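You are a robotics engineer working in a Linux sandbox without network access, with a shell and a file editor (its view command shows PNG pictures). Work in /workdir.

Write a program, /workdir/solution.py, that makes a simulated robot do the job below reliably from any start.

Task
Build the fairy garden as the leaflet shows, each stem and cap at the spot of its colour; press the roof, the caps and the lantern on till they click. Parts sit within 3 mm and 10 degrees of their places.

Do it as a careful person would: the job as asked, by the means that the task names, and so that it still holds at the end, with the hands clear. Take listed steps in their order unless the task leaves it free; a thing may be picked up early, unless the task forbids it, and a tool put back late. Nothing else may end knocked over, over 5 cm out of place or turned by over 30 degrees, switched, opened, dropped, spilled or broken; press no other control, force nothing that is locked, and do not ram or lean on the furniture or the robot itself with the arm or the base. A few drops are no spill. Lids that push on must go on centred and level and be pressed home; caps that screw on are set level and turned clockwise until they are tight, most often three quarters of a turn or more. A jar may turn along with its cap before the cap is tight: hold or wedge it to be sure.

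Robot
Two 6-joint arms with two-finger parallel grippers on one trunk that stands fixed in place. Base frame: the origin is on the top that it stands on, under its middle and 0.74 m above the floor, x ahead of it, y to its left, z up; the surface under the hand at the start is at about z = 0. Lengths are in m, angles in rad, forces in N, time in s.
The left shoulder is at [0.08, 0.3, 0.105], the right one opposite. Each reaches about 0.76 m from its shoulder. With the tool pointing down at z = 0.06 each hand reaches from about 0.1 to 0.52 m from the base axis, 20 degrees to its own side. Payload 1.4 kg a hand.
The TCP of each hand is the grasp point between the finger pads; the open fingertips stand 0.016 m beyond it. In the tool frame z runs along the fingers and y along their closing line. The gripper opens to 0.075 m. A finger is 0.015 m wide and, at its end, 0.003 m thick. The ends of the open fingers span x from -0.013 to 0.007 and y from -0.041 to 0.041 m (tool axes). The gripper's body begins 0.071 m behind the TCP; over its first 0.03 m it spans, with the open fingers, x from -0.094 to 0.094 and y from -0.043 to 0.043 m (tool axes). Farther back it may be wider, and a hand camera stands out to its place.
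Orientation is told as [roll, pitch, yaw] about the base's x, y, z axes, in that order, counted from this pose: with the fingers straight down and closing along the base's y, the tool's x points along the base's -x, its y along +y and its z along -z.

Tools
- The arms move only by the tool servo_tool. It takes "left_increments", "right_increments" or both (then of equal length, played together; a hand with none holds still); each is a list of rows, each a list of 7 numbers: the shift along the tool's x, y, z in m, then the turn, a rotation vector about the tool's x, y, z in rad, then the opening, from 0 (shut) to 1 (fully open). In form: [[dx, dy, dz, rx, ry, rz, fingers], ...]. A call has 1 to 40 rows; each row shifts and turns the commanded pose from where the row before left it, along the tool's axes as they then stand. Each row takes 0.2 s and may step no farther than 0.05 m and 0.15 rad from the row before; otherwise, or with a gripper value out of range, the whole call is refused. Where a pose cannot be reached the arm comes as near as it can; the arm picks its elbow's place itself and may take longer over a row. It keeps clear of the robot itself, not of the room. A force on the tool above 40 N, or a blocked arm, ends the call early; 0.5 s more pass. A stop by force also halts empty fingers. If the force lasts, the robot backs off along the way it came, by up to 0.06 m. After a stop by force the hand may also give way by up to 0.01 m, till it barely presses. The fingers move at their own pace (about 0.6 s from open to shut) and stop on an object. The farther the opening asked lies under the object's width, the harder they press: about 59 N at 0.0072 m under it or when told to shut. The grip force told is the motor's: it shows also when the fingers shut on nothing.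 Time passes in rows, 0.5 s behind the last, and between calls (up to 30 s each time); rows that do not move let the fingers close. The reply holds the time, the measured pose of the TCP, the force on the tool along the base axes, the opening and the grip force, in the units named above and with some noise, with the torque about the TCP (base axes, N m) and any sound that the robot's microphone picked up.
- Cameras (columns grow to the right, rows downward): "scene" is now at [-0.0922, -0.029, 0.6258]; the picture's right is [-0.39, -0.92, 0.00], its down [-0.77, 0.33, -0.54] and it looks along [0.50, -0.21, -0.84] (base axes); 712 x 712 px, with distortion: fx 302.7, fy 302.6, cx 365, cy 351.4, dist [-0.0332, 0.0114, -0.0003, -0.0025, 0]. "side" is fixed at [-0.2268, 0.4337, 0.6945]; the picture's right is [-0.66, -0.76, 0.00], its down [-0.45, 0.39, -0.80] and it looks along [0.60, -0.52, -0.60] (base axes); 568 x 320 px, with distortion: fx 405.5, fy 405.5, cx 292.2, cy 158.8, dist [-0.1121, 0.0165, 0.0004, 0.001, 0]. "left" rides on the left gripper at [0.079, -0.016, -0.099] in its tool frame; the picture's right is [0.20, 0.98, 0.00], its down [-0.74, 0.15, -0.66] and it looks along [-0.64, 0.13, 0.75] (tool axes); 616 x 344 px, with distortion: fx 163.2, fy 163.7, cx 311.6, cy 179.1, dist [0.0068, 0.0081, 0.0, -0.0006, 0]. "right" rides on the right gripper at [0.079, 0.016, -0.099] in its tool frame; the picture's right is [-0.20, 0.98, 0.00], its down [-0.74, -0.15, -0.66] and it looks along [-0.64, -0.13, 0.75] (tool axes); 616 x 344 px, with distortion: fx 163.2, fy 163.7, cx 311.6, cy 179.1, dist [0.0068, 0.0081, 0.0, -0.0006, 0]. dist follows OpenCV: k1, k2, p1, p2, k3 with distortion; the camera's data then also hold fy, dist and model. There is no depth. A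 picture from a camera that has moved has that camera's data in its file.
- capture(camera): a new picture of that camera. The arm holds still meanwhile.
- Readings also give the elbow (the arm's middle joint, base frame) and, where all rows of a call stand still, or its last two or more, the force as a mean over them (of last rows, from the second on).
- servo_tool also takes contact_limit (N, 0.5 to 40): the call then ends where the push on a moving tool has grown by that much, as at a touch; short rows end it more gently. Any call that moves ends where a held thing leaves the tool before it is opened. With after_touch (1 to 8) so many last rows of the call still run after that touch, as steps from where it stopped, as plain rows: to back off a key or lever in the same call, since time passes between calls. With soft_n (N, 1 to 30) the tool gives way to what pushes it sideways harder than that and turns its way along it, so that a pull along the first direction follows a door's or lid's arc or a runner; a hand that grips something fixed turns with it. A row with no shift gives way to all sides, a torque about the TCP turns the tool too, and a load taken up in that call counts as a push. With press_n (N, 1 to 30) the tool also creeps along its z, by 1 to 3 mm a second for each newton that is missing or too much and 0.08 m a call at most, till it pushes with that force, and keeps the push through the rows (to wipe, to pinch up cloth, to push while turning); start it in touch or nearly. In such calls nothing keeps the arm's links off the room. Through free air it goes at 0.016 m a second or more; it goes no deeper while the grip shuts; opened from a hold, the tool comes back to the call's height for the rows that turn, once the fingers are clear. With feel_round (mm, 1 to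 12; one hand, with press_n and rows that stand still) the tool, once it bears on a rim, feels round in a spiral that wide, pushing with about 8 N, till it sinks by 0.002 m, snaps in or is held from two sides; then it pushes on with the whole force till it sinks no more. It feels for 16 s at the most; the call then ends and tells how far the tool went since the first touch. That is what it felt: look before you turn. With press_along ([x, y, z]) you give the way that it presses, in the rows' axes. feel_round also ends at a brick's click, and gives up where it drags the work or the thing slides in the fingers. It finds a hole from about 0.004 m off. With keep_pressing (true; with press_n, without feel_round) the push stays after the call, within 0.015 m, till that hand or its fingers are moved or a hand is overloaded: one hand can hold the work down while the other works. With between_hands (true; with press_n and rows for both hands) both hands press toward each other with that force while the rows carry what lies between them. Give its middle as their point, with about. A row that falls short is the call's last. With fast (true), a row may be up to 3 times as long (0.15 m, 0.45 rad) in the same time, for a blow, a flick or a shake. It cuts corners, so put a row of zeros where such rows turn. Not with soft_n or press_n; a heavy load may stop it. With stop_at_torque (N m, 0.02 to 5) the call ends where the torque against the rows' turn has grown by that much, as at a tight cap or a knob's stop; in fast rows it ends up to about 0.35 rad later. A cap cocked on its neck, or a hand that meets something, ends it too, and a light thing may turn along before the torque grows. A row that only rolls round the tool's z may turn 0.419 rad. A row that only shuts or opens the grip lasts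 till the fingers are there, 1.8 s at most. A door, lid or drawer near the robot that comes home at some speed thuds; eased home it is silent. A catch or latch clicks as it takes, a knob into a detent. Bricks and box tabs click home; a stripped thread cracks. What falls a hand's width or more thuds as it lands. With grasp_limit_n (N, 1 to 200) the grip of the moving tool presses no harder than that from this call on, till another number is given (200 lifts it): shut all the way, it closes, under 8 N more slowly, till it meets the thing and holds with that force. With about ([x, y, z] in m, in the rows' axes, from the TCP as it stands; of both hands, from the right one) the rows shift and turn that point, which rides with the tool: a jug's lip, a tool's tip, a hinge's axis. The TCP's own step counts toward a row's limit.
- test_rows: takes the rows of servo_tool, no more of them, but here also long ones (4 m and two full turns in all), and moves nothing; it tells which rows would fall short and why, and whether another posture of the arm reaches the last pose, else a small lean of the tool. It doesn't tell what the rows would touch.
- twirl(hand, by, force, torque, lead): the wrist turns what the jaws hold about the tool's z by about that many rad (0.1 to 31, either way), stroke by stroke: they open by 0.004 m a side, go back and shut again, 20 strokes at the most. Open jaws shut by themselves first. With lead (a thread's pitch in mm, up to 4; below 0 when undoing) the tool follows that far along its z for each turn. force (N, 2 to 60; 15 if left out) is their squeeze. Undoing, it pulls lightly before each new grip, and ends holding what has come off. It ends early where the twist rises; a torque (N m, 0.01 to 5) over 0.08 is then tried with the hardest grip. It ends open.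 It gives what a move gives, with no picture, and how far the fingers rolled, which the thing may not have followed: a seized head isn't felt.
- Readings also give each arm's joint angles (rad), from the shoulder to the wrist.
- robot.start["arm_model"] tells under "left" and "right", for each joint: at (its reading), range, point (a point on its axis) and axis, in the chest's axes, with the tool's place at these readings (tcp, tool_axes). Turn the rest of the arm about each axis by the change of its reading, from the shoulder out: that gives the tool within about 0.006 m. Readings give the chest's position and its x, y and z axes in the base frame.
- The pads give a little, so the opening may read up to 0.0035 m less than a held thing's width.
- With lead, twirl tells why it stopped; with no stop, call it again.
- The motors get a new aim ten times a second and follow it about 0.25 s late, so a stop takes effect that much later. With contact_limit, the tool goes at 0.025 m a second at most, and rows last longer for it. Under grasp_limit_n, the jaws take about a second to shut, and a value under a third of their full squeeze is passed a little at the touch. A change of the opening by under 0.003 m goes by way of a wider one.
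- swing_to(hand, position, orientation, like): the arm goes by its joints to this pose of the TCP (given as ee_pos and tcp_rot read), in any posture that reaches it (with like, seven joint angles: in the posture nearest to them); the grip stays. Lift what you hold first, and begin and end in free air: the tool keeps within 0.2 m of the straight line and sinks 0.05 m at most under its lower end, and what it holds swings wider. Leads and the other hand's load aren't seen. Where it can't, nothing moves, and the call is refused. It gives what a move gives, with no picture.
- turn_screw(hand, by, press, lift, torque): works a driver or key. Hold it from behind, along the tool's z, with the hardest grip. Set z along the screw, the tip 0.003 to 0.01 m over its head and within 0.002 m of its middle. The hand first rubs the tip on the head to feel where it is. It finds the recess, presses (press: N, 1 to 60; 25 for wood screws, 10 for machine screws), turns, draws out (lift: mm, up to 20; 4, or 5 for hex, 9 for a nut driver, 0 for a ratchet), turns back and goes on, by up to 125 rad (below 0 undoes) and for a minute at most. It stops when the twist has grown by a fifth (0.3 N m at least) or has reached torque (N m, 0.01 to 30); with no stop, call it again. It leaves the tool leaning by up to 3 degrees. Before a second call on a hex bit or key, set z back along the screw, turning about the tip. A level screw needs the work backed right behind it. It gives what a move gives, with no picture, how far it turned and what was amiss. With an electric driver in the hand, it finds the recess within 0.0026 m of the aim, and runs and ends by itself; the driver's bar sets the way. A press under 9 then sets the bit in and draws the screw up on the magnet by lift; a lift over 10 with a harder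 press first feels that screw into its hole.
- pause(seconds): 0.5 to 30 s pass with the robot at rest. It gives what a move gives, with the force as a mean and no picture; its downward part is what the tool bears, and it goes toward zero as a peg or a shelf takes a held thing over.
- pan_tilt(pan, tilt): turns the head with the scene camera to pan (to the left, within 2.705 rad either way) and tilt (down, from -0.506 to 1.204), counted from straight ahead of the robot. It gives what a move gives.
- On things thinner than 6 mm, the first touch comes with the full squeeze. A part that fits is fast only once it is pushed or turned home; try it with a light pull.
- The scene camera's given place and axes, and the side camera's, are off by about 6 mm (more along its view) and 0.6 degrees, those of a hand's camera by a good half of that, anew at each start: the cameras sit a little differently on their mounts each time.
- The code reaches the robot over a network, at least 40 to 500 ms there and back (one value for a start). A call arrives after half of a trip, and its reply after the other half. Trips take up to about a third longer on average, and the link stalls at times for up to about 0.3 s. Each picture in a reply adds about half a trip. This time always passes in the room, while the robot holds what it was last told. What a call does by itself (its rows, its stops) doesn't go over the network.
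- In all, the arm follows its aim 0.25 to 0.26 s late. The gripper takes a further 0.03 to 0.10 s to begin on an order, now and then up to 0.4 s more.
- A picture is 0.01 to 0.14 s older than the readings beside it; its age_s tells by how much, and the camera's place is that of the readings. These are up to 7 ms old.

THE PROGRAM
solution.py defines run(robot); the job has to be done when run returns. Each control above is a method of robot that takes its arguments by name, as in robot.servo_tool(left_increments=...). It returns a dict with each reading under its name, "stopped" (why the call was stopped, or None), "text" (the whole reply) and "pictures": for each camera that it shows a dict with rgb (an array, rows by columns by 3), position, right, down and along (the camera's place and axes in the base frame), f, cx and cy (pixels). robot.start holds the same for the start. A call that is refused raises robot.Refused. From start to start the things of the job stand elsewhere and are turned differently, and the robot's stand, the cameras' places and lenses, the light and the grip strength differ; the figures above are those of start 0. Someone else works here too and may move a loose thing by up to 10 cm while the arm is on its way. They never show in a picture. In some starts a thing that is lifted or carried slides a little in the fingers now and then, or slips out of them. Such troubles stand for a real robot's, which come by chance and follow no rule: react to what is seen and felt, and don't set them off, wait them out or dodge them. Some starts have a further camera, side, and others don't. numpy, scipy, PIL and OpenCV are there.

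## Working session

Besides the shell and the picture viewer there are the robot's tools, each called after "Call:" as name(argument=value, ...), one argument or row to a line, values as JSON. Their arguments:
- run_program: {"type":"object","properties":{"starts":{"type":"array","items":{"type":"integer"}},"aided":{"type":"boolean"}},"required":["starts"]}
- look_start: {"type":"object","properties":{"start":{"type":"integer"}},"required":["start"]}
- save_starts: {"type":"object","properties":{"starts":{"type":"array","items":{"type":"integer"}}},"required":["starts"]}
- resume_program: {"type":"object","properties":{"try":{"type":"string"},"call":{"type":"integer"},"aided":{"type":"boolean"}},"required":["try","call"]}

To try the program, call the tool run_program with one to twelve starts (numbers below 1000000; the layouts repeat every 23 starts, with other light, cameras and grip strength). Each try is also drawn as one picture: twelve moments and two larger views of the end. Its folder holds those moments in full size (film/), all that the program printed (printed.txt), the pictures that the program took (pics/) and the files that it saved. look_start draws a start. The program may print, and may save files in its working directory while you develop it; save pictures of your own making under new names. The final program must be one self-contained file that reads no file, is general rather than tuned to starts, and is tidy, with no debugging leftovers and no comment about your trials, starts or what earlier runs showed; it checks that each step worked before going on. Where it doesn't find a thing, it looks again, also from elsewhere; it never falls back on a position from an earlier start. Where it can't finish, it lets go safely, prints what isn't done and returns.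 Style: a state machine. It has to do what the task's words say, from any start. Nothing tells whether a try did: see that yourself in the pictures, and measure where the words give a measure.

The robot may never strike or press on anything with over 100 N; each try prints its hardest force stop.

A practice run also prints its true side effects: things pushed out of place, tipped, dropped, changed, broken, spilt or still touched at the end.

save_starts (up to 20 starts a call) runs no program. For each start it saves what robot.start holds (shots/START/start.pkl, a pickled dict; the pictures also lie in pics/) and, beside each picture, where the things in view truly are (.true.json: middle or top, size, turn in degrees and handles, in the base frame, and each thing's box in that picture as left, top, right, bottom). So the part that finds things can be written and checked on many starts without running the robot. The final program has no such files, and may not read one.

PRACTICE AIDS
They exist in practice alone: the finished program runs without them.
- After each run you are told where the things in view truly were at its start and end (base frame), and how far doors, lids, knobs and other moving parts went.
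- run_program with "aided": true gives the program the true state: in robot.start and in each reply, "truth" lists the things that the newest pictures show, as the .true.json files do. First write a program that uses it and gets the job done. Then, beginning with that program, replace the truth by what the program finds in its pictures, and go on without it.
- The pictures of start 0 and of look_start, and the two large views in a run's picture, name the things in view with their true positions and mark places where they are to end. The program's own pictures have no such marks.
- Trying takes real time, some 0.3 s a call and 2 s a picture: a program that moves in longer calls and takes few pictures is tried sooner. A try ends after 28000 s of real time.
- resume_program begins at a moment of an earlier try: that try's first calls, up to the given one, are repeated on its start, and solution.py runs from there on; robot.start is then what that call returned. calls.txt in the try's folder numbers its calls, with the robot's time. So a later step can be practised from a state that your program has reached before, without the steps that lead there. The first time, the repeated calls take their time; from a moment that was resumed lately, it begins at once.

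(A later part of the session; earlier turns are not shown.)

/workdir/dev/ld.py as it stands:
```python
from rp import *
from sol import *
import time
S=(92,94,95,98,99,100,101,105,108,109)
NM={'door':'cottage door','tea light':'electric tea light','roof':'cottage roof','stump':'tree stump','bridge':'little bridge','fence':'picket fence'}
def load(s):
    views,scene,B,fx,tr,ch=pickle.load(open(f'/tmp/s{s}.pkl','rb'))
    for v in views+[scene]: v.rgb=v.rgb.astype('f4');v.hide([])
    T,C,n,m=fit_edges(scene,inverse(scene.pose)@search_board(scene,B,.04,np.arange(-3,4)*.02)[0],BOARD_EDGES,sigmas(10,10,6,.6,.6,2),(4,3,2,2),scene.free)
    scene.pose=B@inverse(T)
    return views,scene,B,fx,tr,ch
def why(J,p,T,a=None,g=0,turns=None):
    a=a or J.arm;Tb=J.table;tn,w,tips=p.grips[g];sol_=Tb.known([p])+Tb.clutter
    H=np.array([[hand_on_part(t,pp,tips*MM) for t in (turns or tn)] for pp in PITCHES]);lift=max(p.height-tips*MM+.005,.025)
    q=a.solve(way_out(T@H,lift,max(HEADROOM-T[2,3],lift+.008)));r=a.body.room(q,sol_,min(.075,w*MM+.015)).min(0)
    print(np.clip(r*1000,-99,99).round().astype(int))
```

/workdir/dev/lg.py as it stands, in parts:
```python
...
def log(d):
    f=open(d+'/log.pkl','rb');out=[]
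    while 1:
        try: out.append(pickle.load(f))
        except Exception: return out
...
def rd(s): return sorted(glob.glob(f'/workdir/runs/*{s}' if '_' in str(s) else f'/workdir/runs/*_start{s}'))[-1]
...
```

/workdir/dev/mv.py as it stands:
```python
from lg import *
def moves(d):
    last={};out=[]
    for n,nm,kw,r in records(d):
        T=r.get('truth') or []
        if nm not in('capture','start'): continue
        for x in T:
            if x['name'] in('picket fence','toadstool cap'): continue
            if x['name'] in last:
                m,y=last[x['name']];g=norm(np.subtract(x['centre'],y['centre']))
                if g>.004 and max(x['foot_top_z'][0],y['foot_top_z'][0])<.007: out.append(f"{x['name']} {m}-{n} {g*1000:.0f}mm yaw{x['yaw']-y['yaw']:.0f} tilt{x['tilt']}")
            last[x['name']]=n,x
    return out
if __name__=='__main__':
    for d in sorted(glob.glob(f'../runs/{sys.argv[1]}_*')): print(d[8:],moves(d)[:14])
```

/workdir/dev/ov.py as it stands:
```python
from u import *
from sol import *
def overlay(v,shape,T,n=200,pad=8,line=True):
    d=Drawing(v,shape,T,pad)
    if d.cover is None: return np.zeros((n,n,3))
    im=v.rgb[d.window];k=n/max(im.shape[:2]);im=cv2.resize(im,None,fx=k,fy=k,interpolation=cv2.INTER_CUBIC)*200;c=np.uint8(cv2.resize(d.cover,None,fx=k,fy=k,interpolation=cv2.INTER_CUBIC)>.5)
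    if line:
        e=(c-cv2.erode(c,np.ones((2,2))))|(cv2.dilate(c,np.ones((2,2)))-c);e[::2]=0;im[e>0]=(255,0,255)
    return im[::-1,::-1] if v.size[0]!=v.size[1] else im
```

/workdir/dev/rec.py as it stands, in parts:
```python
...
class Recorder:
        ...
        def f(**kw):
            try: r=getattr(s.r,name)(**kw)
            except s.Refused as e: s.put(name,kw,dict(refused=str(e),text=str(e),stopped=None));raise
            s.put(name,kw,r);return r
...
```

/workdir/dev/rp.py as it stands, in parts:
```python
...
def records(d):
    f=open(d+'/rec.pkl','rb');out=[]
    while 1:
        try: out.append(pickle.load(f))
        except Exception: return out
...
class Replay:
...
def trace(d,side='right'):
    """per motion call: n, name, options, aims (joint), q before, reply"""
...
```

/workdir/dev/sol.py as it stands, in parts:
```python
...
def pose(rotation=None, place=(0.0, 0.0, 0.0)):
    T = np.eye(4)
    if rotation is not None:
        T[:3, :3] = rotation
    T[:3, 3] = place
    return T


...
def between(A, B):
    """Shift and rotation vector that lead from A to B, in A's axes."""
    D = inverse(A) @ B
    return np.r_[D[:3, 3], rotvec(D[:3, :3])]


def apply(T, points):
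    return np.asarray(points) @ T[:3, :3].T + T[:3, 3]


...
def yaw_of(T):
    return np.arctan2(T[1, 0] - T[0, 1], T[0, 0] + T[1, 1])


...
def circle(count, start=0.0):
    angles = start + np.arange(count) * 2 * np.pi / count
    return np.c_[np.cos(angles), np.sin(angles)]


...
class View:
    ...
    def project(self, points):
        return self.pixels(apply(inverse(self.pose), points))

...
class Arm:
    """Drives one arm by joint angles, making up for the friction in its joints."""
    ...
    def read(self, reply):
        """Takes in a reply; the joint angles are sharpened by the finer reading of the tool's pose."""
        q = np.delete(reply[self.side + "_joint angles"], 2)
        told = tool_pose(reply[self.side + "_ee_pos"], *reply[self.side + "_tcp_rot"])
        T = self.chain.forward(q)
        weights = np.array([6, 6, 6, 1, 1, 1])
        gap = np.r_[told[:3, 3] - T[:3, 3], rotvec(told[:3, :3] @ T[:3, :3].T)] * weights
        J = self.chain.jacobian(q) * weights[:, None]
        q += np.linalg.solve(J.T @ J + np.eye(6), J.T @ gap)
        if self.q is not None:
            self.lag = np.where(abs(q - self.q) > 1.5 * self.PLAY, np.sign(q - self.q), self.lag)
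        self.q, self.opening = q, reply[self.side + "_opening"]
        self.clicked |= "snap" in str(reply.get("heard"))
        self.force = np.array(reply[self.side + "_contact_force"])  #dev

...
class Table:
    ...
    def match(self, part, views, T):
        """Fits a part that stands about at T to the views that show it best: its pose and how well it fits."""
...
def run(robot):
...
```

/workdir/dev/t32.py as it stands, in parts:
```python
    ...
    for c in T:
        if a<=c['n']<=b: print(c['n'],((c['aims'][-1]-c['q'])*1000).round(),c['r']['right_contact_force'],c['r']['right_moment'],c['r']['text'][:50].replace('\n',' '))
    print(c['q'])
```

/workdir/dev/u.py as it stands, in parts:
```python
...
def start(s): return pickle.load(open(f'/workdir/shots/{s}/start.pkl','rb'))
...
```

```bash
cd /workdir/dev && export OMP_NUM_THREADS=1 OPENBLAS_NUM_THREADS=1 && cat > t33.py <<'E'
from tr import *
def extra(r): return ' / '.join(l for l in r['text'].split('\n') if not re.match(r'(clock|left_|right_|chest|head)',l))
if __name__=='__main__':
  for s in range(115,127):
    d=rd(s);L=log(d);k=0;seen=set()
    for n,nm,kw,r in records(d):
        if 'out of reach' in r.get('text','') or 'fall short' in r.get('text','') or 'refused' in r:
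            st=[e for e in L if e['tag']=='state' and e['call']<n][-1]
            key=(st['state'],st['name'],nm)
            if key in seen and nm!='test_rows': continue
            seen.add(key);print(s,n,nm,st['state'],st['name'],extra(r)[:330])
E
python t33.py
```

```text
116 617 servo_tool press blue cap right hand out of reach, approached as far as the arm can: row 3 (row 3: the arm would meet the robot's body; short by 0.018 m and 0.07 rad) / right joints allow a turn about the tool's z of: [0.873, 0.0]
121 474 test_rows approach bridge right hand would fall short: row 3 (row 3: the arm would meet the robot's body; short by 0.006 m and 0.0 rad; another posture of the arm reaches the last pose)
121 479 test_rows approach bridge right hand would fall short: row 3 (row 3: the arm would meet the robot's body; short by 0.007 m and 0.0 rad; another posture of the arm reaches the last pose)
121 484 test_rows approach bridge right hand would fall short: row 3 (row 3: the arm would meet the robot's body; short by 0.007 m and 0.0 rad; another posture of the arm reaches the last pose)
121 489 test_rows approach bridge right hand would fall short: row 3 (row 3: the arm would meet the robot's body; short by 0.007 m and 0.0 rad; another posture of the arm reaches the last pose)
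121 534 test_rows approach fence left hand would fall short: row 5, 6, 7, 8 (row 5: joint 6 at its end (1 is at the shoulder); short by 0.263 m and 3.019 rad; another posture of the arm reaches the last pose)
121 550 test_rows approach fence left hand would fall short: row 5, 6, 7, 8 (row 5: joint 6 at its end (1 is at the shoulder); short by 0.262 m and 3.037 rad; another posture of the arm reaches the last pose)
123 507 test_rows approach yellow cap right hand would fall short: row 3 (row 3: the arm would meet the robot's body; short by 0.012 m and 0.0 rad; another posture of the arm reaches the last pose)
123 512 test_rows approach yellow cap right hand would fall short: row 3 (row 3: the arm would meet the robot's body; short by 0.01 m and 0.0 rad; another posture of the arm reaches the last pose)
123 517 test_rows approach yellow cap right hand would fall short: row 3 (row 3: the arm would meet the robot's body; short by 0.008 m and 0.0 rad; another posture of the arm reaches the last pose)
123 522 test_rows approach yellow cap right hand would fall short: row 3 (row 3: the arm would meet the robot's body; short by 0.006 m and 0.0 rad; another posture of the arm reaches the last pose)
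123 574 servo_tool press blue cap right hand out of reach, approached as far as the arm can: row 2 (row 2: the arm would meet the robot's body; short by 0.005 m and 0.017 rad) / right joints allow a turn about the tool's z of: [1.92, 0.0]
124 509 test_rows approach fence right hand would fall short: row 5, 6, 7, 8 (row 5: joint 6 at its end (1 is at the shoulder); short by 0.123 m and 1.71 rad; another posture of the arm reaches the last pose)
124 514 test_rows approach fence right hand would fall short: row 5, 6, 7, 8 (row 5: joint 6 at its end (1 is at the shoulder); short by 0.128 m and 1.78 rad; another posture of the arm reaches the last pose)
124 549 test_rows approach fence right hand would fall short: row 5, 6, 7, 8 (row 5: joint 6 at its end (1 is at the shoulder); short by 0.179 m and 2.077 rad; another posture of the arm reaches the last pose)
125 310 servo_tool press lamp post right hand out of reach, approached as far as the arm can: row 2 (row 2: the arm would meet the robot's body; short by 0.003 m and 0.017 rad) / right joints allow a turn about the tool's z of: [2.094, 0.0]
125 600 servo_tool press blue cap right hand out of reach, approached as far as the arm can: row 2 (row 2: the arm would meet the robot's body; short by 0.007 m and 0.017 rad) / right joints allow a turn about the tool's z of: [2.094, 0.0]
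126 561 servo_tool press blue cap right hand out of reach, approached as far as the arm can: row 2 (row 2: the arm would meet the robot's body; short by 0.008 m and 0.035 rad) / right joints allow a turn about the tool's z of: [2.443, -2.094] / heard: snap
126 700 test_rows approach fence right hand would fall short: row 5, 6, 7, 8 (row 5: joint 6 at its end (1 is at the shoulder); short by 0.249 m and 2.007 rad; another posture of the arm reaches the last pose)
```

```bash
cd /workdir/dev && export OMP_NUM_THREADS=1 OPENBLAS_NUM_THREADS=1 && cat > calls.py <<'E'
from t33 import *
def calls(s,a,b,side='right'):
    d=rd(s);T,ch=trace(d,side);L=log(d)
    for c in T:
        if a<=c['n']<=b:
            st=[e for e in L if e['tag']=='state' and e['call']<c['n']][-1]['state'];tg=[e for e in L if e['call']==c['n'] and e['tag'] in('nudge','follow')]
            print(c['n'],st,len(c['aims']),tg and tg[0]['tag'][0],tg and (tg[0]['e']*1000).round().astype(int),'q',c['q'].round(2),np.round(c['r'][side+'_ee_pos'],3),c['r'][side+'_contact_force'],c['r'][side+'_opening'],re.sub(r'(right|left) joints allow[^/]*','',extra(c['r']))[:60])
if __name__=='__main__': calls(sys.argv[1],int(sys.argv[2]),int(sys.argv[3]),*sys.argv[4:])
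E
python calls.py 122 555 579; python calls.py 116 590 604; python calls.py 118 128 139; python mv.py 016; python -c "
from u import *
print(start(0)['arm_model']['right']['range'])"
```

```text
556 approach 15 f [ 10   0  10 -13   1   3] q [-0.7   0.37  1.61  0.39  1.84  0.22] [ 0.417 -0.65   0.111] [1.6, -1.4, -0.4] 0.0486 
559 grasp 8 f [ 9  0  0 -1 -3 -4] q [-0.74  0.6   1.46  0.3   1.81  0.18] [ 0.443 -0.696  0.06 ] [2.4, 0.2, -0.2] 0.0486 
560 grasp 6 n [ 7 -1  0  1  0  6] q [-0.74  0.6   1.46  0.3   1.81  0.2 ] [ 0.443 -0.696  0.06 ] [-1.2, 1.6, -1.7] 0.0486 
561 grasp 6 n [8 0 0 5 1 3] q [-0.74  0.6   1.46  0.3   1.81  0.19] [ 0.442 -0.695  0.06 ] [0.2, 1.0, -1.8] 0.0486 
562 grasp 8 f [ 11 -20 -14  12   8   0] q [-0.74  0.61  1.5   0.23  1.82  0.19] [ 0.444 -0.698  0.05 ] [-0.2, 0.7, 2.6] 0.0486 
563 recover 5 [] [] q [-0.74  0.61  1.5   0.23  1.82  0.19] [ 0.446 -0.697  0.051] [-3.1, 3.3, -1.9] 0.0486 
564 recover 10 f [ 5  6 -7  1 -2  6] q [-0.74  0.57  1.34  0.43  1.82  0.2 ] [ 0.449 -0.696  0.106] [2.5, -1.9, 0.1] 0.0486 
565 approach 11 f [  3 -15  16 -17   0  -8] q [-0.65  0.76  0.88  1.04  2.08  0.79] [ 0.446 -0.662  0.115] [-3.7, 2.6, -1.6] 0.0486 
568 grasp 8 f [ 8 10 -9  7 -3 -4] q [-0.7   0.88  0.91  0.89  2.06  0.73] [ 0.446 -0.697  0.056] [-3.1, 1.7, -2.1] 0.0486 
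569 grasp 6 n [ 5  1 -8  5 -2 -1] q [-0.71  0.87  0.9   0.9   2.05  0.74] [ 0.446 -0.698  0.06 ] [-9.3, 6.7, -4.1] 0.0486 
570 grasp 6 n [ 1 -1 -7 -1 -8 -4] q [-0.71  0.88  0.89  0.9   2.06  0.74] [ 0.446 -0.699  0.061] [4.9, -3.7, 2.3] 0.0486 
571 grasp 8 f [  7   2  16 -20  -1   1] q [-0.71  0.87  1.02  0.77  2.06  0.74] [ 0.446 -0.698  0.03 ] [-4.6, 4.6, -4.0] 0.0486 
572 grasp 6 n [  7   0 -11   9  -5  -1] q [-0.71  0.87  1.    0.8   2.05  0.74] [ 0.447 -0.697  0.037] [-4.0, 3.3, -0.8] 0.0486 
573 grasp 6 n [ 5 -1 -3  0  0 -2] q [-0.71  0.87  1.    0.79  2.06  0.73] [ 0.445 -0.698  0.035] [-8.1, 6.5, -2.9] 0.0486 
574 grasp 6 n [ 7  1 -6  7 -2  8] q [-0.71  0.87  1.    0.8   2.06  0.74] [ 0.446 -0.696  0.035] [1.6, -1.5, -0.7] 0.0486 
575 grasp 6 n [ 6  0  1  0 -2  1] q [-0.71  0.87  1.    0.8   2.05  0.74] [ 0.445 -0.697  0.034] [-5.6, 3.2, -2.0] 0.0486 
576 grasp 5 [] [] q [-0.71  0.87  0.99  0.8   2.05  0.74] [ 0.447 -0.698  0.038] [-7.7, 5.0, -3.1] 0.0251 
578 grasp 14 f [  8  14 -29  15  -1   0] q [-0.64  0.79  0.83  1.08  2.07  0.8 ] [ 0.453 -0.658  0.116] [2.4, -1.5, 1.0] 0.0251 
579 carry 14 f [-27 -11  12 -24 -16 -42] q [-0.52 -0.77  2.41  1.    2.03  0.69] [ 0.182 -0.425  0.113] [-2.8, -0.6, -1.8] 0.0251 
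591 approach 13 f [-1  8 -3  0 -6 -2] q [-0.68  0.22  1.82  0.37  1.82  0.32] [ 0.394 -0.604  0.099] [-0.8, 1.7, 0.6] 0.0448 
594 grasp 8 f [ 3  9 -6 11 -5  3] q [-0.72  0.45  1.74  0.23  1.8   0.29] [ 0.418 -0.645  0.044] [2.9, -2.4, 0.9] 0.0448 
595 grasp 6 n [ 5  7  0  5 -5  3] q [-0.71  0.45  1.74  0.23  1.81  0.29] [ 0.419 -0.644  0.044] [-0.2, 0.1, -0.3] 0.0448 
596 grasp 6 n [ 5  7  0  4 -4  3] q [-0.71  0.45  1.74  0.23  1.8   0.29] [ 0.42  -0.644  0.044] [-2.7, 2.2, -1.1] 0.0448 
597 grasp 7 f [ 5  5 -8  6 -3  1] q [-0.72  0.48  1.78  0.14  1.8   0.29] [ 0.42  -0.646  0.023] [-0.4, -0.1, -0.3] 0.0448 
598 grasp 6 n [ 6  0  0 -7  0 -1] q [-0.71  0.48  1.78  0.14  1.8   0.29] [ 0.42  -0.645  0.023] [0.5, -1.1, 0.4] 0.0448 
599 grasp 6 n [ 5  0  0 -6 -1  0] q [-0.72  0.48  1.78  0.14  1.8   0.29] [ 0.42  -0.646  0.023] [-0.4, 0.9, -0.2] 0.0448 
600 grasp 6 n [  2   0   0  -8 -10   4] q [-0.71  0.48  1.78  0.14  1.8   0.3 ] [ 0.42  -0.645  0.023] [-3.0, 2.4, -1.1] 0.0448 
601 grasp 6 n [ 5  0  0 -3  0  2] q [-0.71  0.48  1.78  0.14  1.8   0.29] [ 0.419 -0.645  0.022] [-0.8, 1.1, -0.3] 0.0448 
602 grasp 5 [] [] q [-0.71  0.48  1.78  0.14  1.8   0.29] [ 0.42  -0.644  0.023] [-1.6, 1.1, -0.2] 0.0277 
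604 grasp 14 f [-1  6 -7  3 -9 -5] q [-0.67  0.23  1.8   0.39  1.82  0.32] [ 0.398 -0.601  0.1  ] [0.4, 0.6, -0.9] 0.0277 
128 approach 7 f [  3 -15  19 -10  -2   2] q [0.99 0.79 0.76 1.14 1.62 0.18] [0.344 0.133 0.121] [-4.2, -3.7, -2.4] 0.0701 
131 grasp 7 f [ 1  4 15 -8 -3  2] q [1.   0.77 1.04 0.9  1.63 0.2 ] [0.343 0.134 0.06 ] [-3.6, -6.3, -4.2] 0.0701 
132 grasp 6 n [-1  5  0 -4 -1  0] q [1.   0.76 1.04 0.89 1.64 0.2 ] [0.345 0.135 0.062] [-2.7, -2.1, -1.9] 0.0701 
133 grasp 7 f [ 1  2 -2 -2  1  2] q [1.   0.77 1.11 0.81 1.64 0.2 ] [0.345 0.136 0.042] [2.3, 4.0, 1.0] 0.0701 
134 grasp 6 n [ 1 -1 -1  0 -1  0] q [1.   0.77 1.11 0.81 1.64 0.2 ] [0.345 0.135 0.041] [-0.9, -0.5, 0.4] 0.0701 
135 grasp 5 [] [] q [1.   0.77 1.11 0.81 1.64 0.2 ] [0.345 0.135 0.041] [-1.9, -2.7, 0.3] 0.0477 
137 grasp 13 [] [] q [0.99 0.81 0.72 1.15 1.64 0.2 ] [0.346 0.135 0.123] [-0.2, -0.9, 0.2] 0.0 / stopped in row 13 (right hand): the held thing left the to
139 recover 5 [] [] q [1.   0.81 0.72 1.15 1.64 0.2 ] [0.346 0.136 0.123] [-0.2, -0.1, -0.5] 0.0701 
016_start115 []
016_start116 []
016_start117 []
016_start118 ['electric tea light 64-73 76mm yaw2 tilt0', 'upper storey 136-142 95mm yaw168 tilt95']
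016_start119 []
016_start120 []
016_start121 []
016_start122 ['tree stump 566-577 6mm yaw0 tilt0']
016_start123 []
016_start124 ['lower storey 58-64 67mm yaw5 tilt0']
016_start125 ['short stem 481-489 4mm yaw0 tilt1']
016_start126 []
[[-2.58309, 3.01942], [-1.53589, 2.05949], [0.0, 0.0], [0.03491, 3.05433], [-1.53589, 1.53589], [0.03491, 3.10669], [-2.05949, 2.05949]]
```

View /workdir/runs/016_start118/film.png

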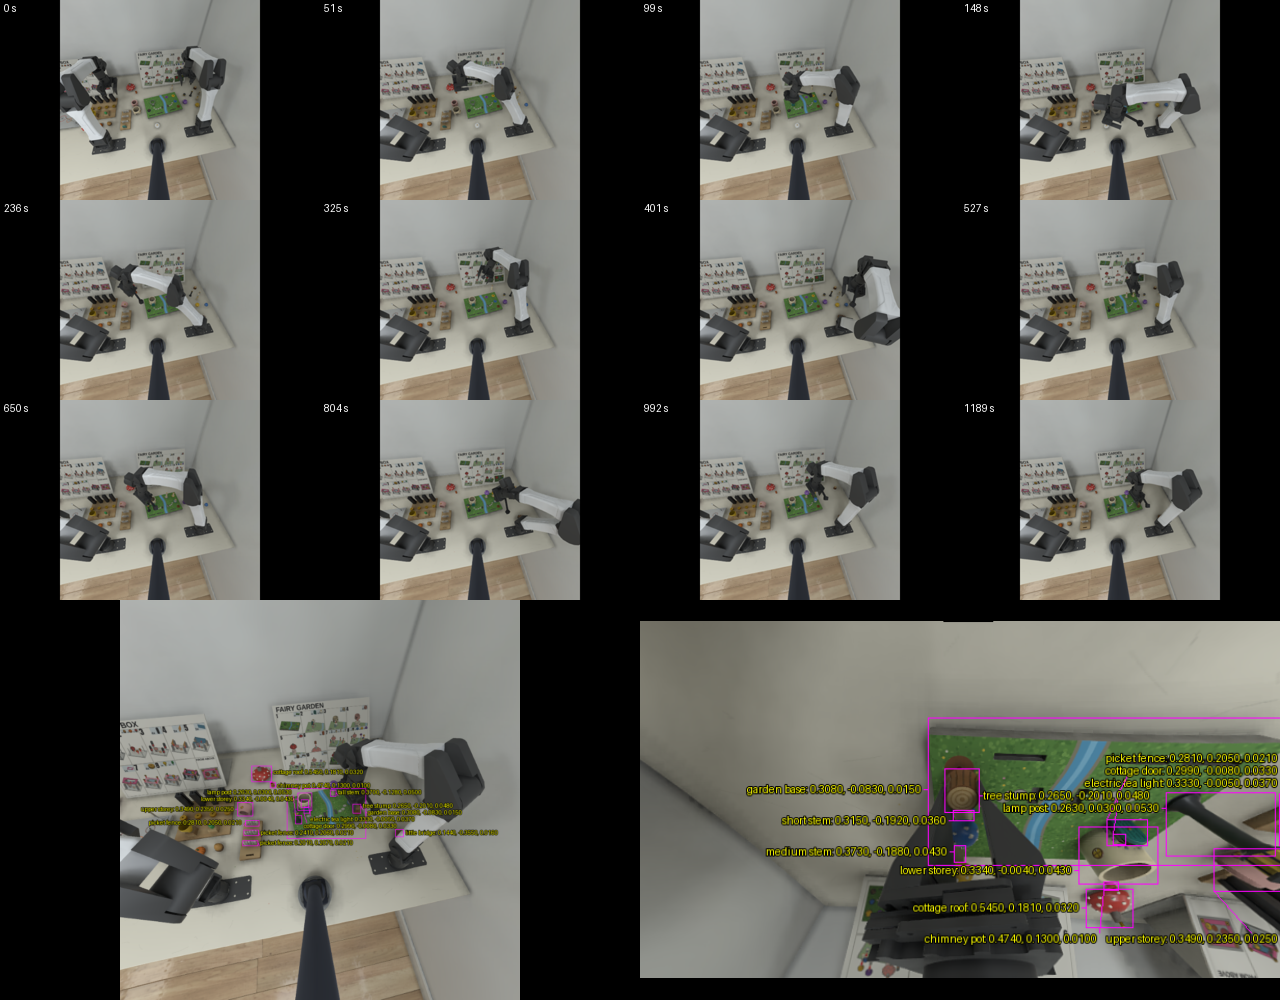

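```bash
cd /workdir/dev && export OMP_NUM_THREADS=1 OPENBLAS_NUM_THREADS=1 && ls ../runs/016_start122 && cat > job.py <<'E'
# the Job of a recorded try at a given call (own code)
from lg import *
import types
def job(s,call,own=True):
    d=rd(s);m=types.ModuleType('m');src=open(d+'/solution.py' if own else '/workdir/dev/sol.py').read().split('# dev tail')[0];exec(compile(src,'m','exec'),m.__dict__)
    R=Replay(d,call+1,strict=True);m.print=lambda *a:None;got={}
    def L(tag,**k):
        if tag=='state': got['J']=sys._getframe(1).f_locals.get('job') or sys._getframe(1).f_locals.get('self')
    m.LOG=L;pic=m.Arm.picture;got['v']=[]
    def p(a): v=pic(a);got['v'].append(v);got['v']=got['v'][:14]+got['v'][14:][-3:];return v
    m.Arm.picture=p
    try: m.run(R)
    except End: pass
    return got['J'],got['v'],m
E
cat > t34.py <<'E'
from job import *
ims=[]
for s,c in((122,557),(116,592)):
    J,V,m=job(s,c);v=V[-1];w=J.table.fixtures.get('wall');print(s,J.table.board[:2,3],w and (w.pose[:2,3]+(0,.2),yaw_of(w.pose)))
    im=np.ascontiguousarray(np.clip(v.rgb*200,0,255).astype('u1'));im=cv2.resize(im,None,fx=1.5,fy=1.5)
    if w:
        for p in v.project(apply(w.pose,np.linspace((-.3,.2,-.5),(.5,.2,-.5),80))): cv2.circle(im,np.int32(p*1.5),1,(255,0,255),-1)
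    ims.append(im[::-1,::-1])
cv2.imwrite('a.png',np.vstack(ims)[...,::-1])
E
python t34.py
```

```text
calls.txt
film
film.png
log.pkl
pics
printed.txt
rec.pkl
solution.py
122 [ 0.2597 -0.3395] (array([ 0.252 , -0.7493]), np.float64(0.009999999999999995))
116 [ 0.2592 -0.2831] (array([ 0.252 , -0.6979]), np.float64(0.009999999999999995))
```

View /workdir/dev/a.png

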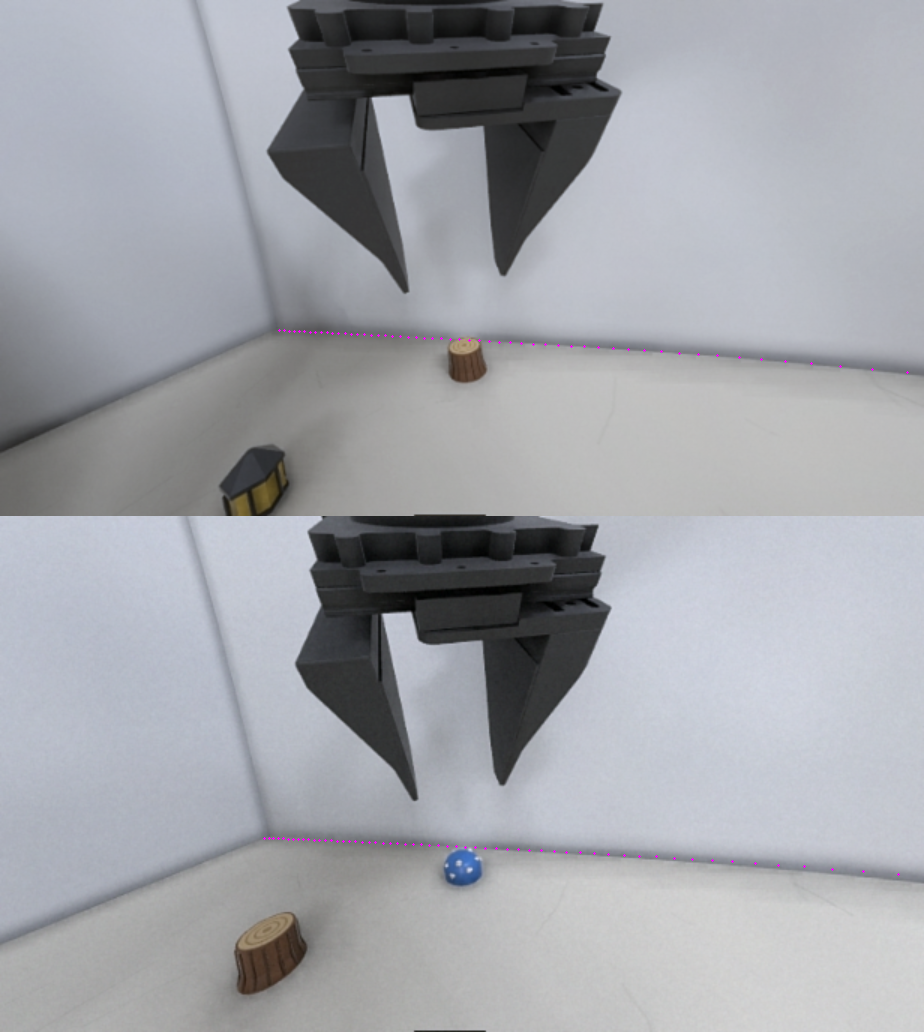

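```bash
cd /workdir/dev && export OMP_NUM_THREADS=1 OPENBLAS_NUM_THREADS=1 && cat plot.py && cat > t35.py <<'E'
from lg import *
K=np.array([80,80,80,10,10,10.])
for s,a,b in((122,555,577),(116,590,603)):
    T,ch=trace(rd(s))
    for c in T:
        if a<=c['n']<=b: print(c['n'],'q0 %.3f'%c['q0'][0],'aims',c['aims'][-6:,0].round(3),'q %.3f'%c['q'][0],'tau/K %.1f'%(-c['tau'][0]/80*1000),'aim-q %.1f'%((c['aims'][-1,0]-c['q'][0])*1000))
for s in range(115,127):
    L=log(rd(s));F=[e for e in L if e['tag']=='follow'];E=np.array([e['e'] for e in F])*1000;W=np.array([e['lead'] for e in F])
    N=[e for e in L if e['tag']=='nudge'];En=np.array([e['e'] for e in N])*1000;Wn=np.array([e['way'] for e in N]);Tr=np.array([e['trim'] for e in N])*1000
    print(s,'follow',' '.join('%3.0f/%3.0f'%(np.median(E[W[:,j]==1,j]),np.median(E[W[:,j]==-1,j])) for j in range(6)),'| nudge',' '.join('%3.0f~%.0f t%2.0f'%(np.median((En*Wn)[Wn[:,j]!=0,j]),(En*Wn)[Wn[:,j]!=0,j].std(),np.median(Tr[Wn[:,j]!=0,j])) for j in range(6)))
E
python t35.py
```

```text
import numpy as np,cv2
def scatter(x,y,xl,yl,title='',c=None,n=300):
    im=np.full((n,n,3),255,'u1');f=lambda a,b:(int((a-xl[0])/(xl[1]-xl[0])*n),int(n-(b-yl[0])/(yl[1]-yl[0])*n))
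    st=lambda l:min(s for s in(.1,.2,.5,1,2,5,10,20,50,100,200,500) if (l[1]-l[0])/s<=13)
    for a in np.arange(np.ceil(xl[0]/st(xl))*st(xl),xl[1],st(xl)): cv2.line(im,f(a,yl[0]),f(a,yl[1]),(120,)*3 if abs(a)<1e-9 else (225,)*3);cv2.putText(im,'%g'%round(a,2),(f(a,0)[0]-6,n-3),0,.28,(0,0,0))
    for b in np.arange(np.ceil(yl[0]/st(yl))*st(yl),yl[1],st(yl)): cv2.line(im,f(xl[0],b),f(xl[1],b),(120,)*3 if abs(b)<1e-9 else (225,)*3);cv2.putText(im,'%g'%round(b,2),(1,f(0,b)[1]+3),0,.28,(0,0,0))
    C=[(220,0,0),(0,150,0),(0,0,230),(200,140,0),(160,0,180),(0,160,180),(0,0,0),(120,120,120),(255,100,150),(100,200,0),(90,50,0),(0,80,120)]
    for i,(a,b) in enumerate(zip(x,y)): cv2.circle(im,f(np.clip(a,*xl),np.clip(b,*yl)),1+(len(x)<150),C[0 if c is None else int(c[i])%12],-1)
    cv2.putText(im,title,(25,12),0,.42,(0,0,0));return im
556 q0 -0.620 aims [-0.703 -0.712 -0.722 -0.722 -0.722 -0.714] q -0.705 tau/K -0.6 aim-q -9.5
559 q0 -0.705 aims [-0.742 -0.752 -0.761 -0.761 -0.761 -0.754] q -0.745 tau/K -12.0 aim-q -8.7
560 q0 -0.745 aims [-0.767 -0.767 -0.752 -0.752 -0.752 -0.752] q -0.745 tau/K -1.2 aim-q -7.0
561 q0 -0.745 aims [-0.767 -0.767 -0.752 -0.752 -0.752 -0.752] q -0.744 tau/K -5.5 aim-q -7.9
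562 q0 -0.744 aims [-0.757 -0.759 -0.761 -0.761 -0.761 -0.754] q -0.744 tau/K -1.6 aim-q -10.4
563 q0 -0.744 aims [-0.743 -0.743 -0.743 -0.743 -0.743] q -0.740 tau/K 0.1 aim-q -3.4
564 q0 -0.740 aims [-0.739 -0.74  -0.739 -0.739 -0.739 -0.74 ] q -0.735 tau/K -2.0 aim-q -4.7
565 q0 -0.735 aims [-0.673 -0.66  -0.646 -0.646 -0.646 -0.653] q -0.649 tau/K 4.3 aim-q -4.3
568 q0 -0.649 aims [-0.696 -0.709 -0.721 -0.721 -0.721 -0.714] q -0.705 tau/K 6.9 aim-q -9.3
569 q0 -0.705 aims [-0.728 -0.728 -0.713 -0.713 -0.713 -0.713] q -0.709 tau/K 14.7 aim-q -3.9
570 q0 -0.709 aims [-0.708 -0.708 -0.708 -0.708 -0.708 -0.708] q -0.707 tau/K -6.6 aim-q -1.1
571 q0 -0.707 aims [-0.719 -0.72  -0.722 -0.722 -0.722 -0.715] q -0.709 tau/K 0.4 aim-q -6.0
572 q0 -0.709 aims [-0.728 -0.728 -0.713 -0.713 -0.713 -0.713] q -0.707 tau/K 3.7 aim-q -6.2
573 q0 -0.707 aims [-0.728 -0.728 -0.713 -0.713 -0.713 -0.713] q -0.709 tau/K 9.3 aim-q -4.1
574 q0 -0.709 aims [-0.728 -0.728 -0.713 -0.713 -0.713 -0.713] q -0.707 tau/K -0.3 aim-q -6.3
575 q0 -0.707 aims [-0.73  -0.73  -0.715 -0.715 -0.715 -0.715] q -0.710 tau/K 12.8 aim-q -5.3
576 q0 -0.710 aims [-0.709 -0.709 -0.709 -0.709 -0.709] q -0.709 tau/K 14.1 aim-q -0.3
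591 q0 -0.400 aims [-0.613 -0.648 -0.682 -0.682 -0.682 -0.675] q -0.675 tau/K -4.1 aim-q -0.0
594 q0 -0.675 aims [-0.71  -0.718 -0.726 -0.726 -0.726 -0.719] q -0.716 tau/K -1.6 aim-q -3.3
595 q0 -0.716 aims [-0.717 -0.717 -0.716 -0.716 -0.716 -0.717] q -0.712 tau/K 0.2 aim-q -4.5
596 q0 -0.712 aims [-0.733 -0.733 -0.714 -0.714 -0.714 -0.718] q -0.714 tau/K 2.0 aim-q -4.3
597 q0 -0.714 aims [-0.723 -0.725 -0.727 -0.727 -0.727 -0.72 ] q -0.716 tau/K 2.6 aim-q -4.1
598 q0 -0.716 aims [-0.735 -0.735 -0.718 -0.718 -0.718 -0.72 ] q -0.714 tau/K 2.8 aim-q -6.3
599 q0 -0.714 aims [-0.735 -0.735 -0.72  -0.72  -0.72  -0.72 ] q -0.716 tau/K -2.1 aim-q -4.1
600 q0 -0.716 aims [-0.715 -0.715 -0.715 -0.715 -0.715 -0.715] q -0.714 tau/K 2.1 aim-q -1.4
601 q0 -0.714 aims [-0.734 -0.734 -0.719 -0.719 -0.719 -0.719] q -0.714 tau/K -1.4 aim-q -4.9
602 q0 -0.714 aims [-0.714 -0.714 -0.714 -0.714 -0.714] q -0.710 tau/K 1.9 aim-q -4.2
115 follow   1/ -0   0/ -1   1/  4  -3/ -1  -2/  4  -2/ -1 | nudge  -1~3 t 1  -0~4 t-0   0~9 t-5   0~4 t-1  -0~2 t-0  -0~3 t 0
116 follow  -2/  2  -1/ -1  -0/  2  -4/  2  -3/  0  -2/ -1 | nudge   2~5 t-2  -0~4 t 2   0~5 t-2   0~5 t 0   0~4 t-3   0~5 t-2
117 follow  -2/  1  -3/ -6   4/  9  -9/ -2  -2/ -2  -3/  2 | nudge  -1~5 t 3  -1~4 t 4   4~5 t-4   1~4 t-1  -0~3 t-0  -0~3 t-1
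118 follow   0/  1  -3/ -5   2/  4  -4/  1   2/  0   2/ -1 | nudge   2~4 t-2  -1~4 t 6   1~4 t-7   1~4 t 1   4~3 t-7   2~4 t-5
119 follow  -0/  3   2/  1   0/ -1   0/ -1  -1/  2  -3/  1 | nudge   2~3 t-7  -0~4 t-2   2~6 t-2   0~4 t-3   0~2 t-3   0~3 t 2
120 follow  -2/ -1   0/ -2   4/  2  -3/ -3  -3/ -0   1/ -0 | nudge  -4~2 t 3  -0~4 t 1  -0~5 t-2   1~4 t-4  -0~2 t 1   0~2 t-4
121 follow   1/  2   1/  0   0/ -1  -1/  2  -2/  3  -1/ -1 | nudge nan~nan tnan  -0~4 t 0  -1~9 t 0  -0~4 t-2   0~2 t-1  -0~2 t 0
122 follow   1/  4  -0/ -4  -1/ -0  -1/ -1   1/  2  -1/ -2 | nudge   3~7 t-4  -3~6 t 3   1~7 t-5   0~6 t-2   2~4 t-4  -1~6 t 4
123 follow  -1/  2  -2/ -0   2/ -2  -3/  1   0/  1   2/ -0 | nudge  -2~6 t 5  -1~5 t 2   3~10 t-2   1~4 t-2  -0~3 t-4   0~4 t-6
124 follow  -1/  1  -2/  0   3/  1  -5/  0  -5/  3   1/  1 | nudge  -1~3 t 4  -0~3 t 3   8~7 t-5  -0~4 t 2  -0~3 t 4   0~3 t-5
125 follow  -2/  1   0/ -2   0/ -0  -1/  1  -3/  3  -0/ -0 | nudge  -1~4 t 3   0~4 t-2  -1~4 t-1   0~4 t-3   0~3 t 2   0~4 t-4
126 follow  -3/  0  -1/ -1   2/  3  -2/  0  -4/ -3  -4/  1 | nudge  -1~4 t 4   0~5 t 4  -1~7 t-0   0~5 t-1   1~3 t-1   0~4 t 1
numpy/_core/fromnumeric.py:3860: RuntimeWarning: Mean of empty slice.
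  return _methods._mean(a, axis=axis, dtype=dtype,
numpy/_core/_methods.py:144: RuntimeWarning: invalid value encountered in scalar divide
  ret = ret.dtype.type(ret / rcount)
numpy/_core/_methods.py:222: RuntimeWarning: Degrees of freedom <= 0 for slice
  ret = _var(a, axis=axis, dtype=dtype, out=out, ddof=ddof,
numpy/_core/_methods.py:180: RuntimeWarning: invalid value encountered in divide
  arrmean = um.true_divide(arrmean, div, out=arrmean,
numpy/_core/_methods.py:214: RuntimeWarning: invalid value encountered in scalar divide
  ret = ret.dtype.type(ret / rcount)
```

```bash
cd /workdir/dev && export OMP_NUM_THREADS=1 OPENBLAS_NUM_THREADS=1 && cat > t36.py <<'E'
# where parts went in, in pinch axes, and the verify offsets
from tr import *
import collections
rows=collections.defaultdict(list)
for d in sorted(glob.glob(f'../runs/{sys.argv[1]}_*')):
    L=log(d)
    for e in L:
        t=e['tag']
        if t=='grip': p=np.arcsin(e['hold'][2,0])
        if t=='probe': P=e
        if t=='verify':
            R=(P['part']@P['pinch'])[:2,:2]
            rows[e['name']].append((p,*(P['landing'][:2]@R*1000),*between(e['old']@e['pinch'],e['T']@e['pinch'])[[0,1,5]]*[1000,1000,57.3],e['quality']))
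for n,R in rows.items():
    R=np.array(R);print('%-13s n%2d'%(n,len(R)),'in x %4.1f~%.1f y %4.1f~%.1f'%(np.median(R[:,1]),R[:,1].std(),np.median(R[:,2]),R[:,2].std()),'| verify x %4.1f~%.1f y %4.1f~%.1f yaw %4.1f~%.1f q %.2f..%.2f'%(*[f(R[:,i]) for i in(3,4,5) for f in(np.median,np.std)],R[:,6].min(),R[:,6].max()))
print(np.array(rows['roof']).round(2))
E
python t36.py 016; python lg.py 126 door fence | cut -c1-900; python lg.py 122 fence | cut -c1-900; python calls.py 121 530 542 left; python calls.py 122 930 946
```

```text
door          n12 in x  0.3~0.4 y -0.1~0.3 | verify x -1.1~0.4 y  0.1~0.3 yaw  0.4~0.9 q 1.06..1.55
tea light     n11 in x  0.1~0.2 y  0.0~0.3 | verify x -0.1~0.3 y -0.0~0.2 yaw -0.0~0.0 q 0.98..1.07
lower storey  n12 in x  0.1~0.4 y  0.0~0.2 | verify x -0.2~0.3 y  0.2~0.2 yaw  1.5~0.8 q 1.14..1.21
upper storey  n11 in x -0.2~0.2 y  0.1~0.1 | verify x -0.3~0.3 y  0.2~0.3 yaw -0.4~0.9 q 1.11..1.15
roof          n11 in x -0.9~1.1 y  0.2~0.6 | verify x -2.9~0.7 y  0.2~0.3 yaw -0.0~0.0 q 1.08..1.15
chimney pot   n11 in x  0.4~0.5 y -0.2~0.4 | verify x -0.1~0.7 y -0.1~0.4 yaw  0.0~0.0 q 1.05..1.22
lamp post     n11 in x  0.1~0.3 y -0.0~0.3 | verify x -1.6~0.5 y  0.2~0.1 yaw -0.0~0.0 q 0.77..1.00
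tall stem     n12 in x  0.1~0.6 y  0.0~0.2 | verify x -0.5~0.1 y -0.1~0.1 yaw  0.0~0.0 q 1.07..1.22
medium stem   n12 in x -0.2~0.7 y  0.1~0.3 | verify x -0.4~0.2 y -0.1~0.2 yaw  0.0~0.0 q 1.10..1.19
short stem    n12 in x -0.2~0.9 y -0.0~0.4 | verify x -0.2~0.2 y -0.1~0.2 yaw -0.0~0.0 q 1.12..1.39
lantern       n11 in x  0.2~0.4 y -0.1~0.2 | verify x -0.2~0.2 y -0.3~0.3 yaw  0.4~0.9 q 0.74..1.09
purple cap    n12 in x -0.1~0.5 y  0.2~0.3 | verify x -1.0~0.2 y -0.1~0.2 yaw -0.0~0.0 q 1.18..1.26
yellow cap    n11 in x -0.1~0.2 y -0.0~0.3 | verify x -0.8~0.1 y -0.2~0.3 yaw -0.0~0.0 q 1.07..1.13
blue cap      n12 in x  0.1~0.4 y -0.0~0.3 | verify x -0.5~0.3 y  0.2~0.3 yaw -0.0~0.0 q 0.93..1.10
stump         n 9 in x  0.0~0.3 y -0.0~0.2 | verify x  0.1~0.1 y -0.0~0.2 yaw  0.0~0.0 q 0.94..1.05
bridge        n 8 in x  0.0~0.4 y -0.1~0.2 | verify x  1.2~0.6 y  0.2~0.2 yaw  0.0~0.3 q 1.03..1.11
fence         n20 in x  0.2~0.6 y -0.0~0.2 | verify x -0.4~0.4 y  0.2~0.4 yaw  0.0~0.4 q 1.27..1.51
[[-0.6  -3.35 -0.14 -3.41 -0.01 -0.    1.11]
 [-0.45 -1.19  0.2  -3.32 -0.45 -0.    1.15]
 [-0.45 -0.42  0.21 -2.81 -0.1  -0.    1.12]
 [-0.45 -2.11  0.84 -2.9   0.4  -0.    1.13]
 [-0.75 -2.68  0.18 -4.6   0.21 -0.    1.15]
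 [-0.45 -0.91  0.28 -2.47  0.41  0.    1.08]
 [-0.45  0.39  0.46 -2.85  0.37 -0.    1.13]
 [-0.15 -0.42 -1.08 -1.68  0.09 -0.    1.09]
 [-0.3  -0.65  0.92 -2.1   0.42 -0.    1.11]
 [-0.45 -1.28  0.98 -2.8   0.21 -0.    1.14]
 [-0.45 -0.26 -0.05 -3.14  0.47 -0.    1.1 ]]
016_start126 
34 door r s-7 p0.00 t90 r8/8 G o22.8(-0.7 0.5 0.2|0.1 0.0 -0.1) M42 q1.21(0.8 0.0 -0.0|-0.0 0.0 -0.0) M45 q1.66(0.6 0.1 -0.0|-0.0 -0.0 -0.0) M50 q1.58(-0.1 0.0 -0.0|-0.0 0.0 0.0) 2.3<-0.2,-0.2> 2.6<-0.2,-0.2> 2.7<-0.1,0.6> 2.8<-0.1,0.6> 2.4<0.2,-0.7> 2.7<0.2,-0.7> 2.4<0.7,0.2> 2.7<0.7,0.2> 2.0<-0.8,-0.7> 2.8<-0.8,-0.7> 2.9<-0.7,1.6> 3.4<-0.7,1.6> 3.0<0.9,1.2> 3.5<0.9,1.2> 2.6<-0.4,-1.6> 3.3<-0.4,-1.6> 2.6<-1.2,0.1> 2.9<-1.2,0.1> 2.6<0.5,-1.3> 3.0<0.5,-1.3> 2.7<0.2,0.8> 6.0<0.2,0.8> F5/0.9 F10/-2.7 M149 q1.61(-0.2 0.1 0.0|-0.0 0.0 -0.0) S(0.4 0.4 -1.7) V q1.43(0.1 -1.0 -0.0|0.0 0.0 0.3)
624 fence r s-10 p-0.15 t180 r8/3 G o3.8(-1.5 0.3 -1.2|-0.1 -0.2 -0.1) M633 q1.34(3.1 0.2 0.0|0.0 0.0 -0.0) M636 q1.04(0.3 0.1 -0.0|-0.0 0.0 -0.0) M641 q1.25(0.0 -0.0 0.0|0.0 0.0 0.0) 2.2<-0.3,0.3> 2.6<-0.3,0.3> 2.0<0.1,-0.2> 2.5<0.1,-0.2> 2.4<0.8,0.1> 2.9<0.8,0.1> 2.9<-1.0,-0.0> 6.2<-1.0,-0.0> F5/0.7 F10/-1.8 M668 q1.41(0.3 -0.2 -0.0|0.0 0.0 0.0) S(-1.1 -0.6 -1.8) V q1.39(-0.2 -0.4 0.0|-0.0 -0.0 -0.1)
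671 fence r s-7 p-0.15 t180 r8/9 G o4.2(-1.9 1.7 -0.3|0.2 0.3 -0.3) M679 q1.36(2.9 0.1 -0.0|0.0 0.0 -0.0) M682 q1.50(-0.1 0.1 -0.0|0.0 0.0 0.0) M687 q1.42(0.0 -0.0 0.0|0.0 0.0 0.0) 2.5<-0.2,0.2> 5.8<-0.2,0.2> F5/1.1 F10/-1.9 M694 q1.48(0.4 -0.1 -0.0|0.0 0.0 0.0) S(-1.1 -0.9 -1.5) V q1.38(0.7 -0.5 0.0|-0.0 0.0 -0.1)
697 fence r s-7 p-0.15 t180 r9/9 !700 approach out of reach
702 fence r s-13 p0.15 t90 r8/5 G o42.9(0.6 0.2 -3.6|-0.4 -0.3 -0.3) M713 q1.17(0.4 0.0 0.0|0.0 -0.0 -0.0) M716 q1.48(0.9 -0.0 -0.0|-0.0 0.0 -0.0) M720 q1.47(0.0 -0.0 0.0|-0.0 0.0 -0.0) 2.8<0.2,0.3> 3.4<0.2,0.3> 2.7<-0.0,0.1> 3.4<-0.0,0.1> 2.8<0.2,-1.0> 3.4<0.2,-1.0> 2.4<-0.7,-0.3> 2.7<-0.7,-0.3> 3.1<-0.2,1.1> 3.7<-0.2,1.1> 2.6<1.1,-0.1> 3.2<1.1,-0.1> 2.5<-0.5,-1.7> 2.9<-0.5,-1.7> 3.0<0.7,0.9> 3.5<0.7,0.9> 2.6<-1.2,0.6> 3.2<-1.2,0.6> 2.8<0.4,-0.7> 3.2<0.4,-0.7> 2.8<0.0,1.8> 6.7<0.0,1.8> M816 q1.49(-0.0 -0.0 -0.0|-0.0 0.0 0.0) S(-0.2 0.9 -0.3) V q1.42(-0.2 0.1 -0.0|-0.0 0.0 -0.1)
016_start122 
822 fence r s-7 p0.00 t180 r9/9 G o4.2(1.8 5.1 2.7|-0.3 0.4 -0.4) M833 q1.25(1.4 -0.1 0.0|0.0 0.0 0.0) M836 q1.32(-0.0 0.1 -0.0|0.1 -0.0 -0.0) M843 q1.28(0.0 -0.0 0.0|-0.0 -0.0 0.0) 1.5<0.3,-0.4> 2.4<0.3,-0.4> 1.5<-0.5,0.1> 2.5<-0.5,0.1> 1.1<3.0,-0.3> 2.0<0.4,0.6> 2.3<0.4,0.6> 2.0<1.3,-0.2> 2.5<1.3,-0.2> 1.4<-0.8,-0.2> 1.1<-1.1,1.0> 1.4<-0.2,-1.1> 2.0<-1.6,-0.0> 4.3<-1.6,-0.0> M919 q1.39(0.1 -0.1 -0.0|0.0 0.0 0.0) S(-0.4 -0.8 -0.3) V q1.30(0.8 -0.4 -0.0|-0.0 -0.0 -0.3)
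922 fence r s-7 p0.00 t180 r9/9 [rev fence q-0.06 1mm] [rev fence q-0.01 0mm]
931 fence r s-8 p0.00 t180 r6/9 [rev fence q0.59 12mm]
933 fence r s-10 p0.15 t-0 r5/9 G o0.0(4.5 0.1 -0.0|-0.1 -0.5 -0.4) !945 grasp not gripped
532 approach 15 f [ 4 -1  6  0 -1 -3] q [0.37 0.12 1.76 1.45 1.89 1.95] [0.319 0.213 0.107] [-3.6, -0.3, -1.7] 0.0267 
535 recover 5 [] [] q [0.37 0.12 1.76 1.45 1.89 1.95] [0.319 0.213 0.107] [-0.5, -0.3, -0.5] 0.0267 
536 recover 5 f [ 3  1 -6  1  2  0] q [0.37 0.11 1.7  1.51 1.89 1.95] [0.32  0.212 0.124] [0.8, 0.6, 0.3] 0.0267 
537 plan 13 f [ 2 -1  8 -4  0  3] q [-1.1  -0.5   1.96  1.35  1.57  0.  ] [0.136 0.45  0.183] [0.0, -0.2, 0.3] 0.0267 
541 approach 15 f [ 6  2  8 -2 -3  6] q [0.38 0.12 1.75 1.44 1.89 1.95] [0.321 0.21  0.106] [-1.5, 1.0, -2.1] 0.0267 
932 approach 21 f [ 10 -15  18  -4   6   2] q [ 1.48  0.14  1.7   1.24  1.59 -1.83] [0.137 0.028 0.12 ] [0.4, -3.9, -2.5] 0.0264 
934 approach 26 f [  9 -16  18 -11  11  -2] q [1.18 0.36 1.47 1.36 1.49 0.76] [0.142 0.014 0.114] [-0.7, -0.8, -1.1] 0.0264 
937 grasp 7 f [ 9 -7 12 -7  8 -1] q [1.17 0.37 1.66 1.16 1.48 0.8 ] [0.142 0.012 0.06 ] [1.3, 2.6, -0.1] 0.0264 
938 grasp 6 n [ 10   0   0 -11   7   6] q [1.18 0.37 1.66 1.14 1.48 0.81] [0.142 0.017 0.06 ] [2.0, 4.5, 0.1] 0.0264 
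939 grasp 6 n [  9   0   9 -10   5   2] q [1.17 0.37 1.67 1.14 1.48 0.81] [0.141 0.014 0.058] [2.3, 6.0, 0.4] 0.0264 
940 grasp 7 f [  7 -15  19  -6   3  -1] q [1.17 0.39 1.73 1.07 1.48 0.8 ] [0.14  0.011 0.037] [-2.4, -3.1, -1.1] 0.0264 
941 grasp 6 n [ 9  3 11  0  5  1] q [1.18 0.41 1.73 1.07 1.48 0.8 ] [0.139 0.011 0.032] [0.4, -0.6, -1.2] 0.0264 
942 grasp 6 n [ 9  0 11 -7  3  0] q [1.18 0.41 1.73 1.06 1.48 0.8 ] [0.14  0.013 0.033] [0.9, 1.7, -1.6] 0.0264 
943 grasp 6 n [ 8 -9  2 -2  2  2] q [1.17 0.39 1.73 1.06 1.48 0.81] [0.14  0.015 0.038] [2.1, 4.6, 1.5] 0.0264 
944 grasp 6 n [ 8 -7  7  1  2  0] q [1.17 0.39 1.74 1.06 1.48 0.81] [0.14  0.013 0.036] [1.5, 3.5, 1.0] 0.0264 
945 grasp 5 [] [] q [1.18 0.39 1.74 1.06 1.48 0.81] [0.138 0.013 0.036] [2.1, 5.3, 0.8] 0.0 
```

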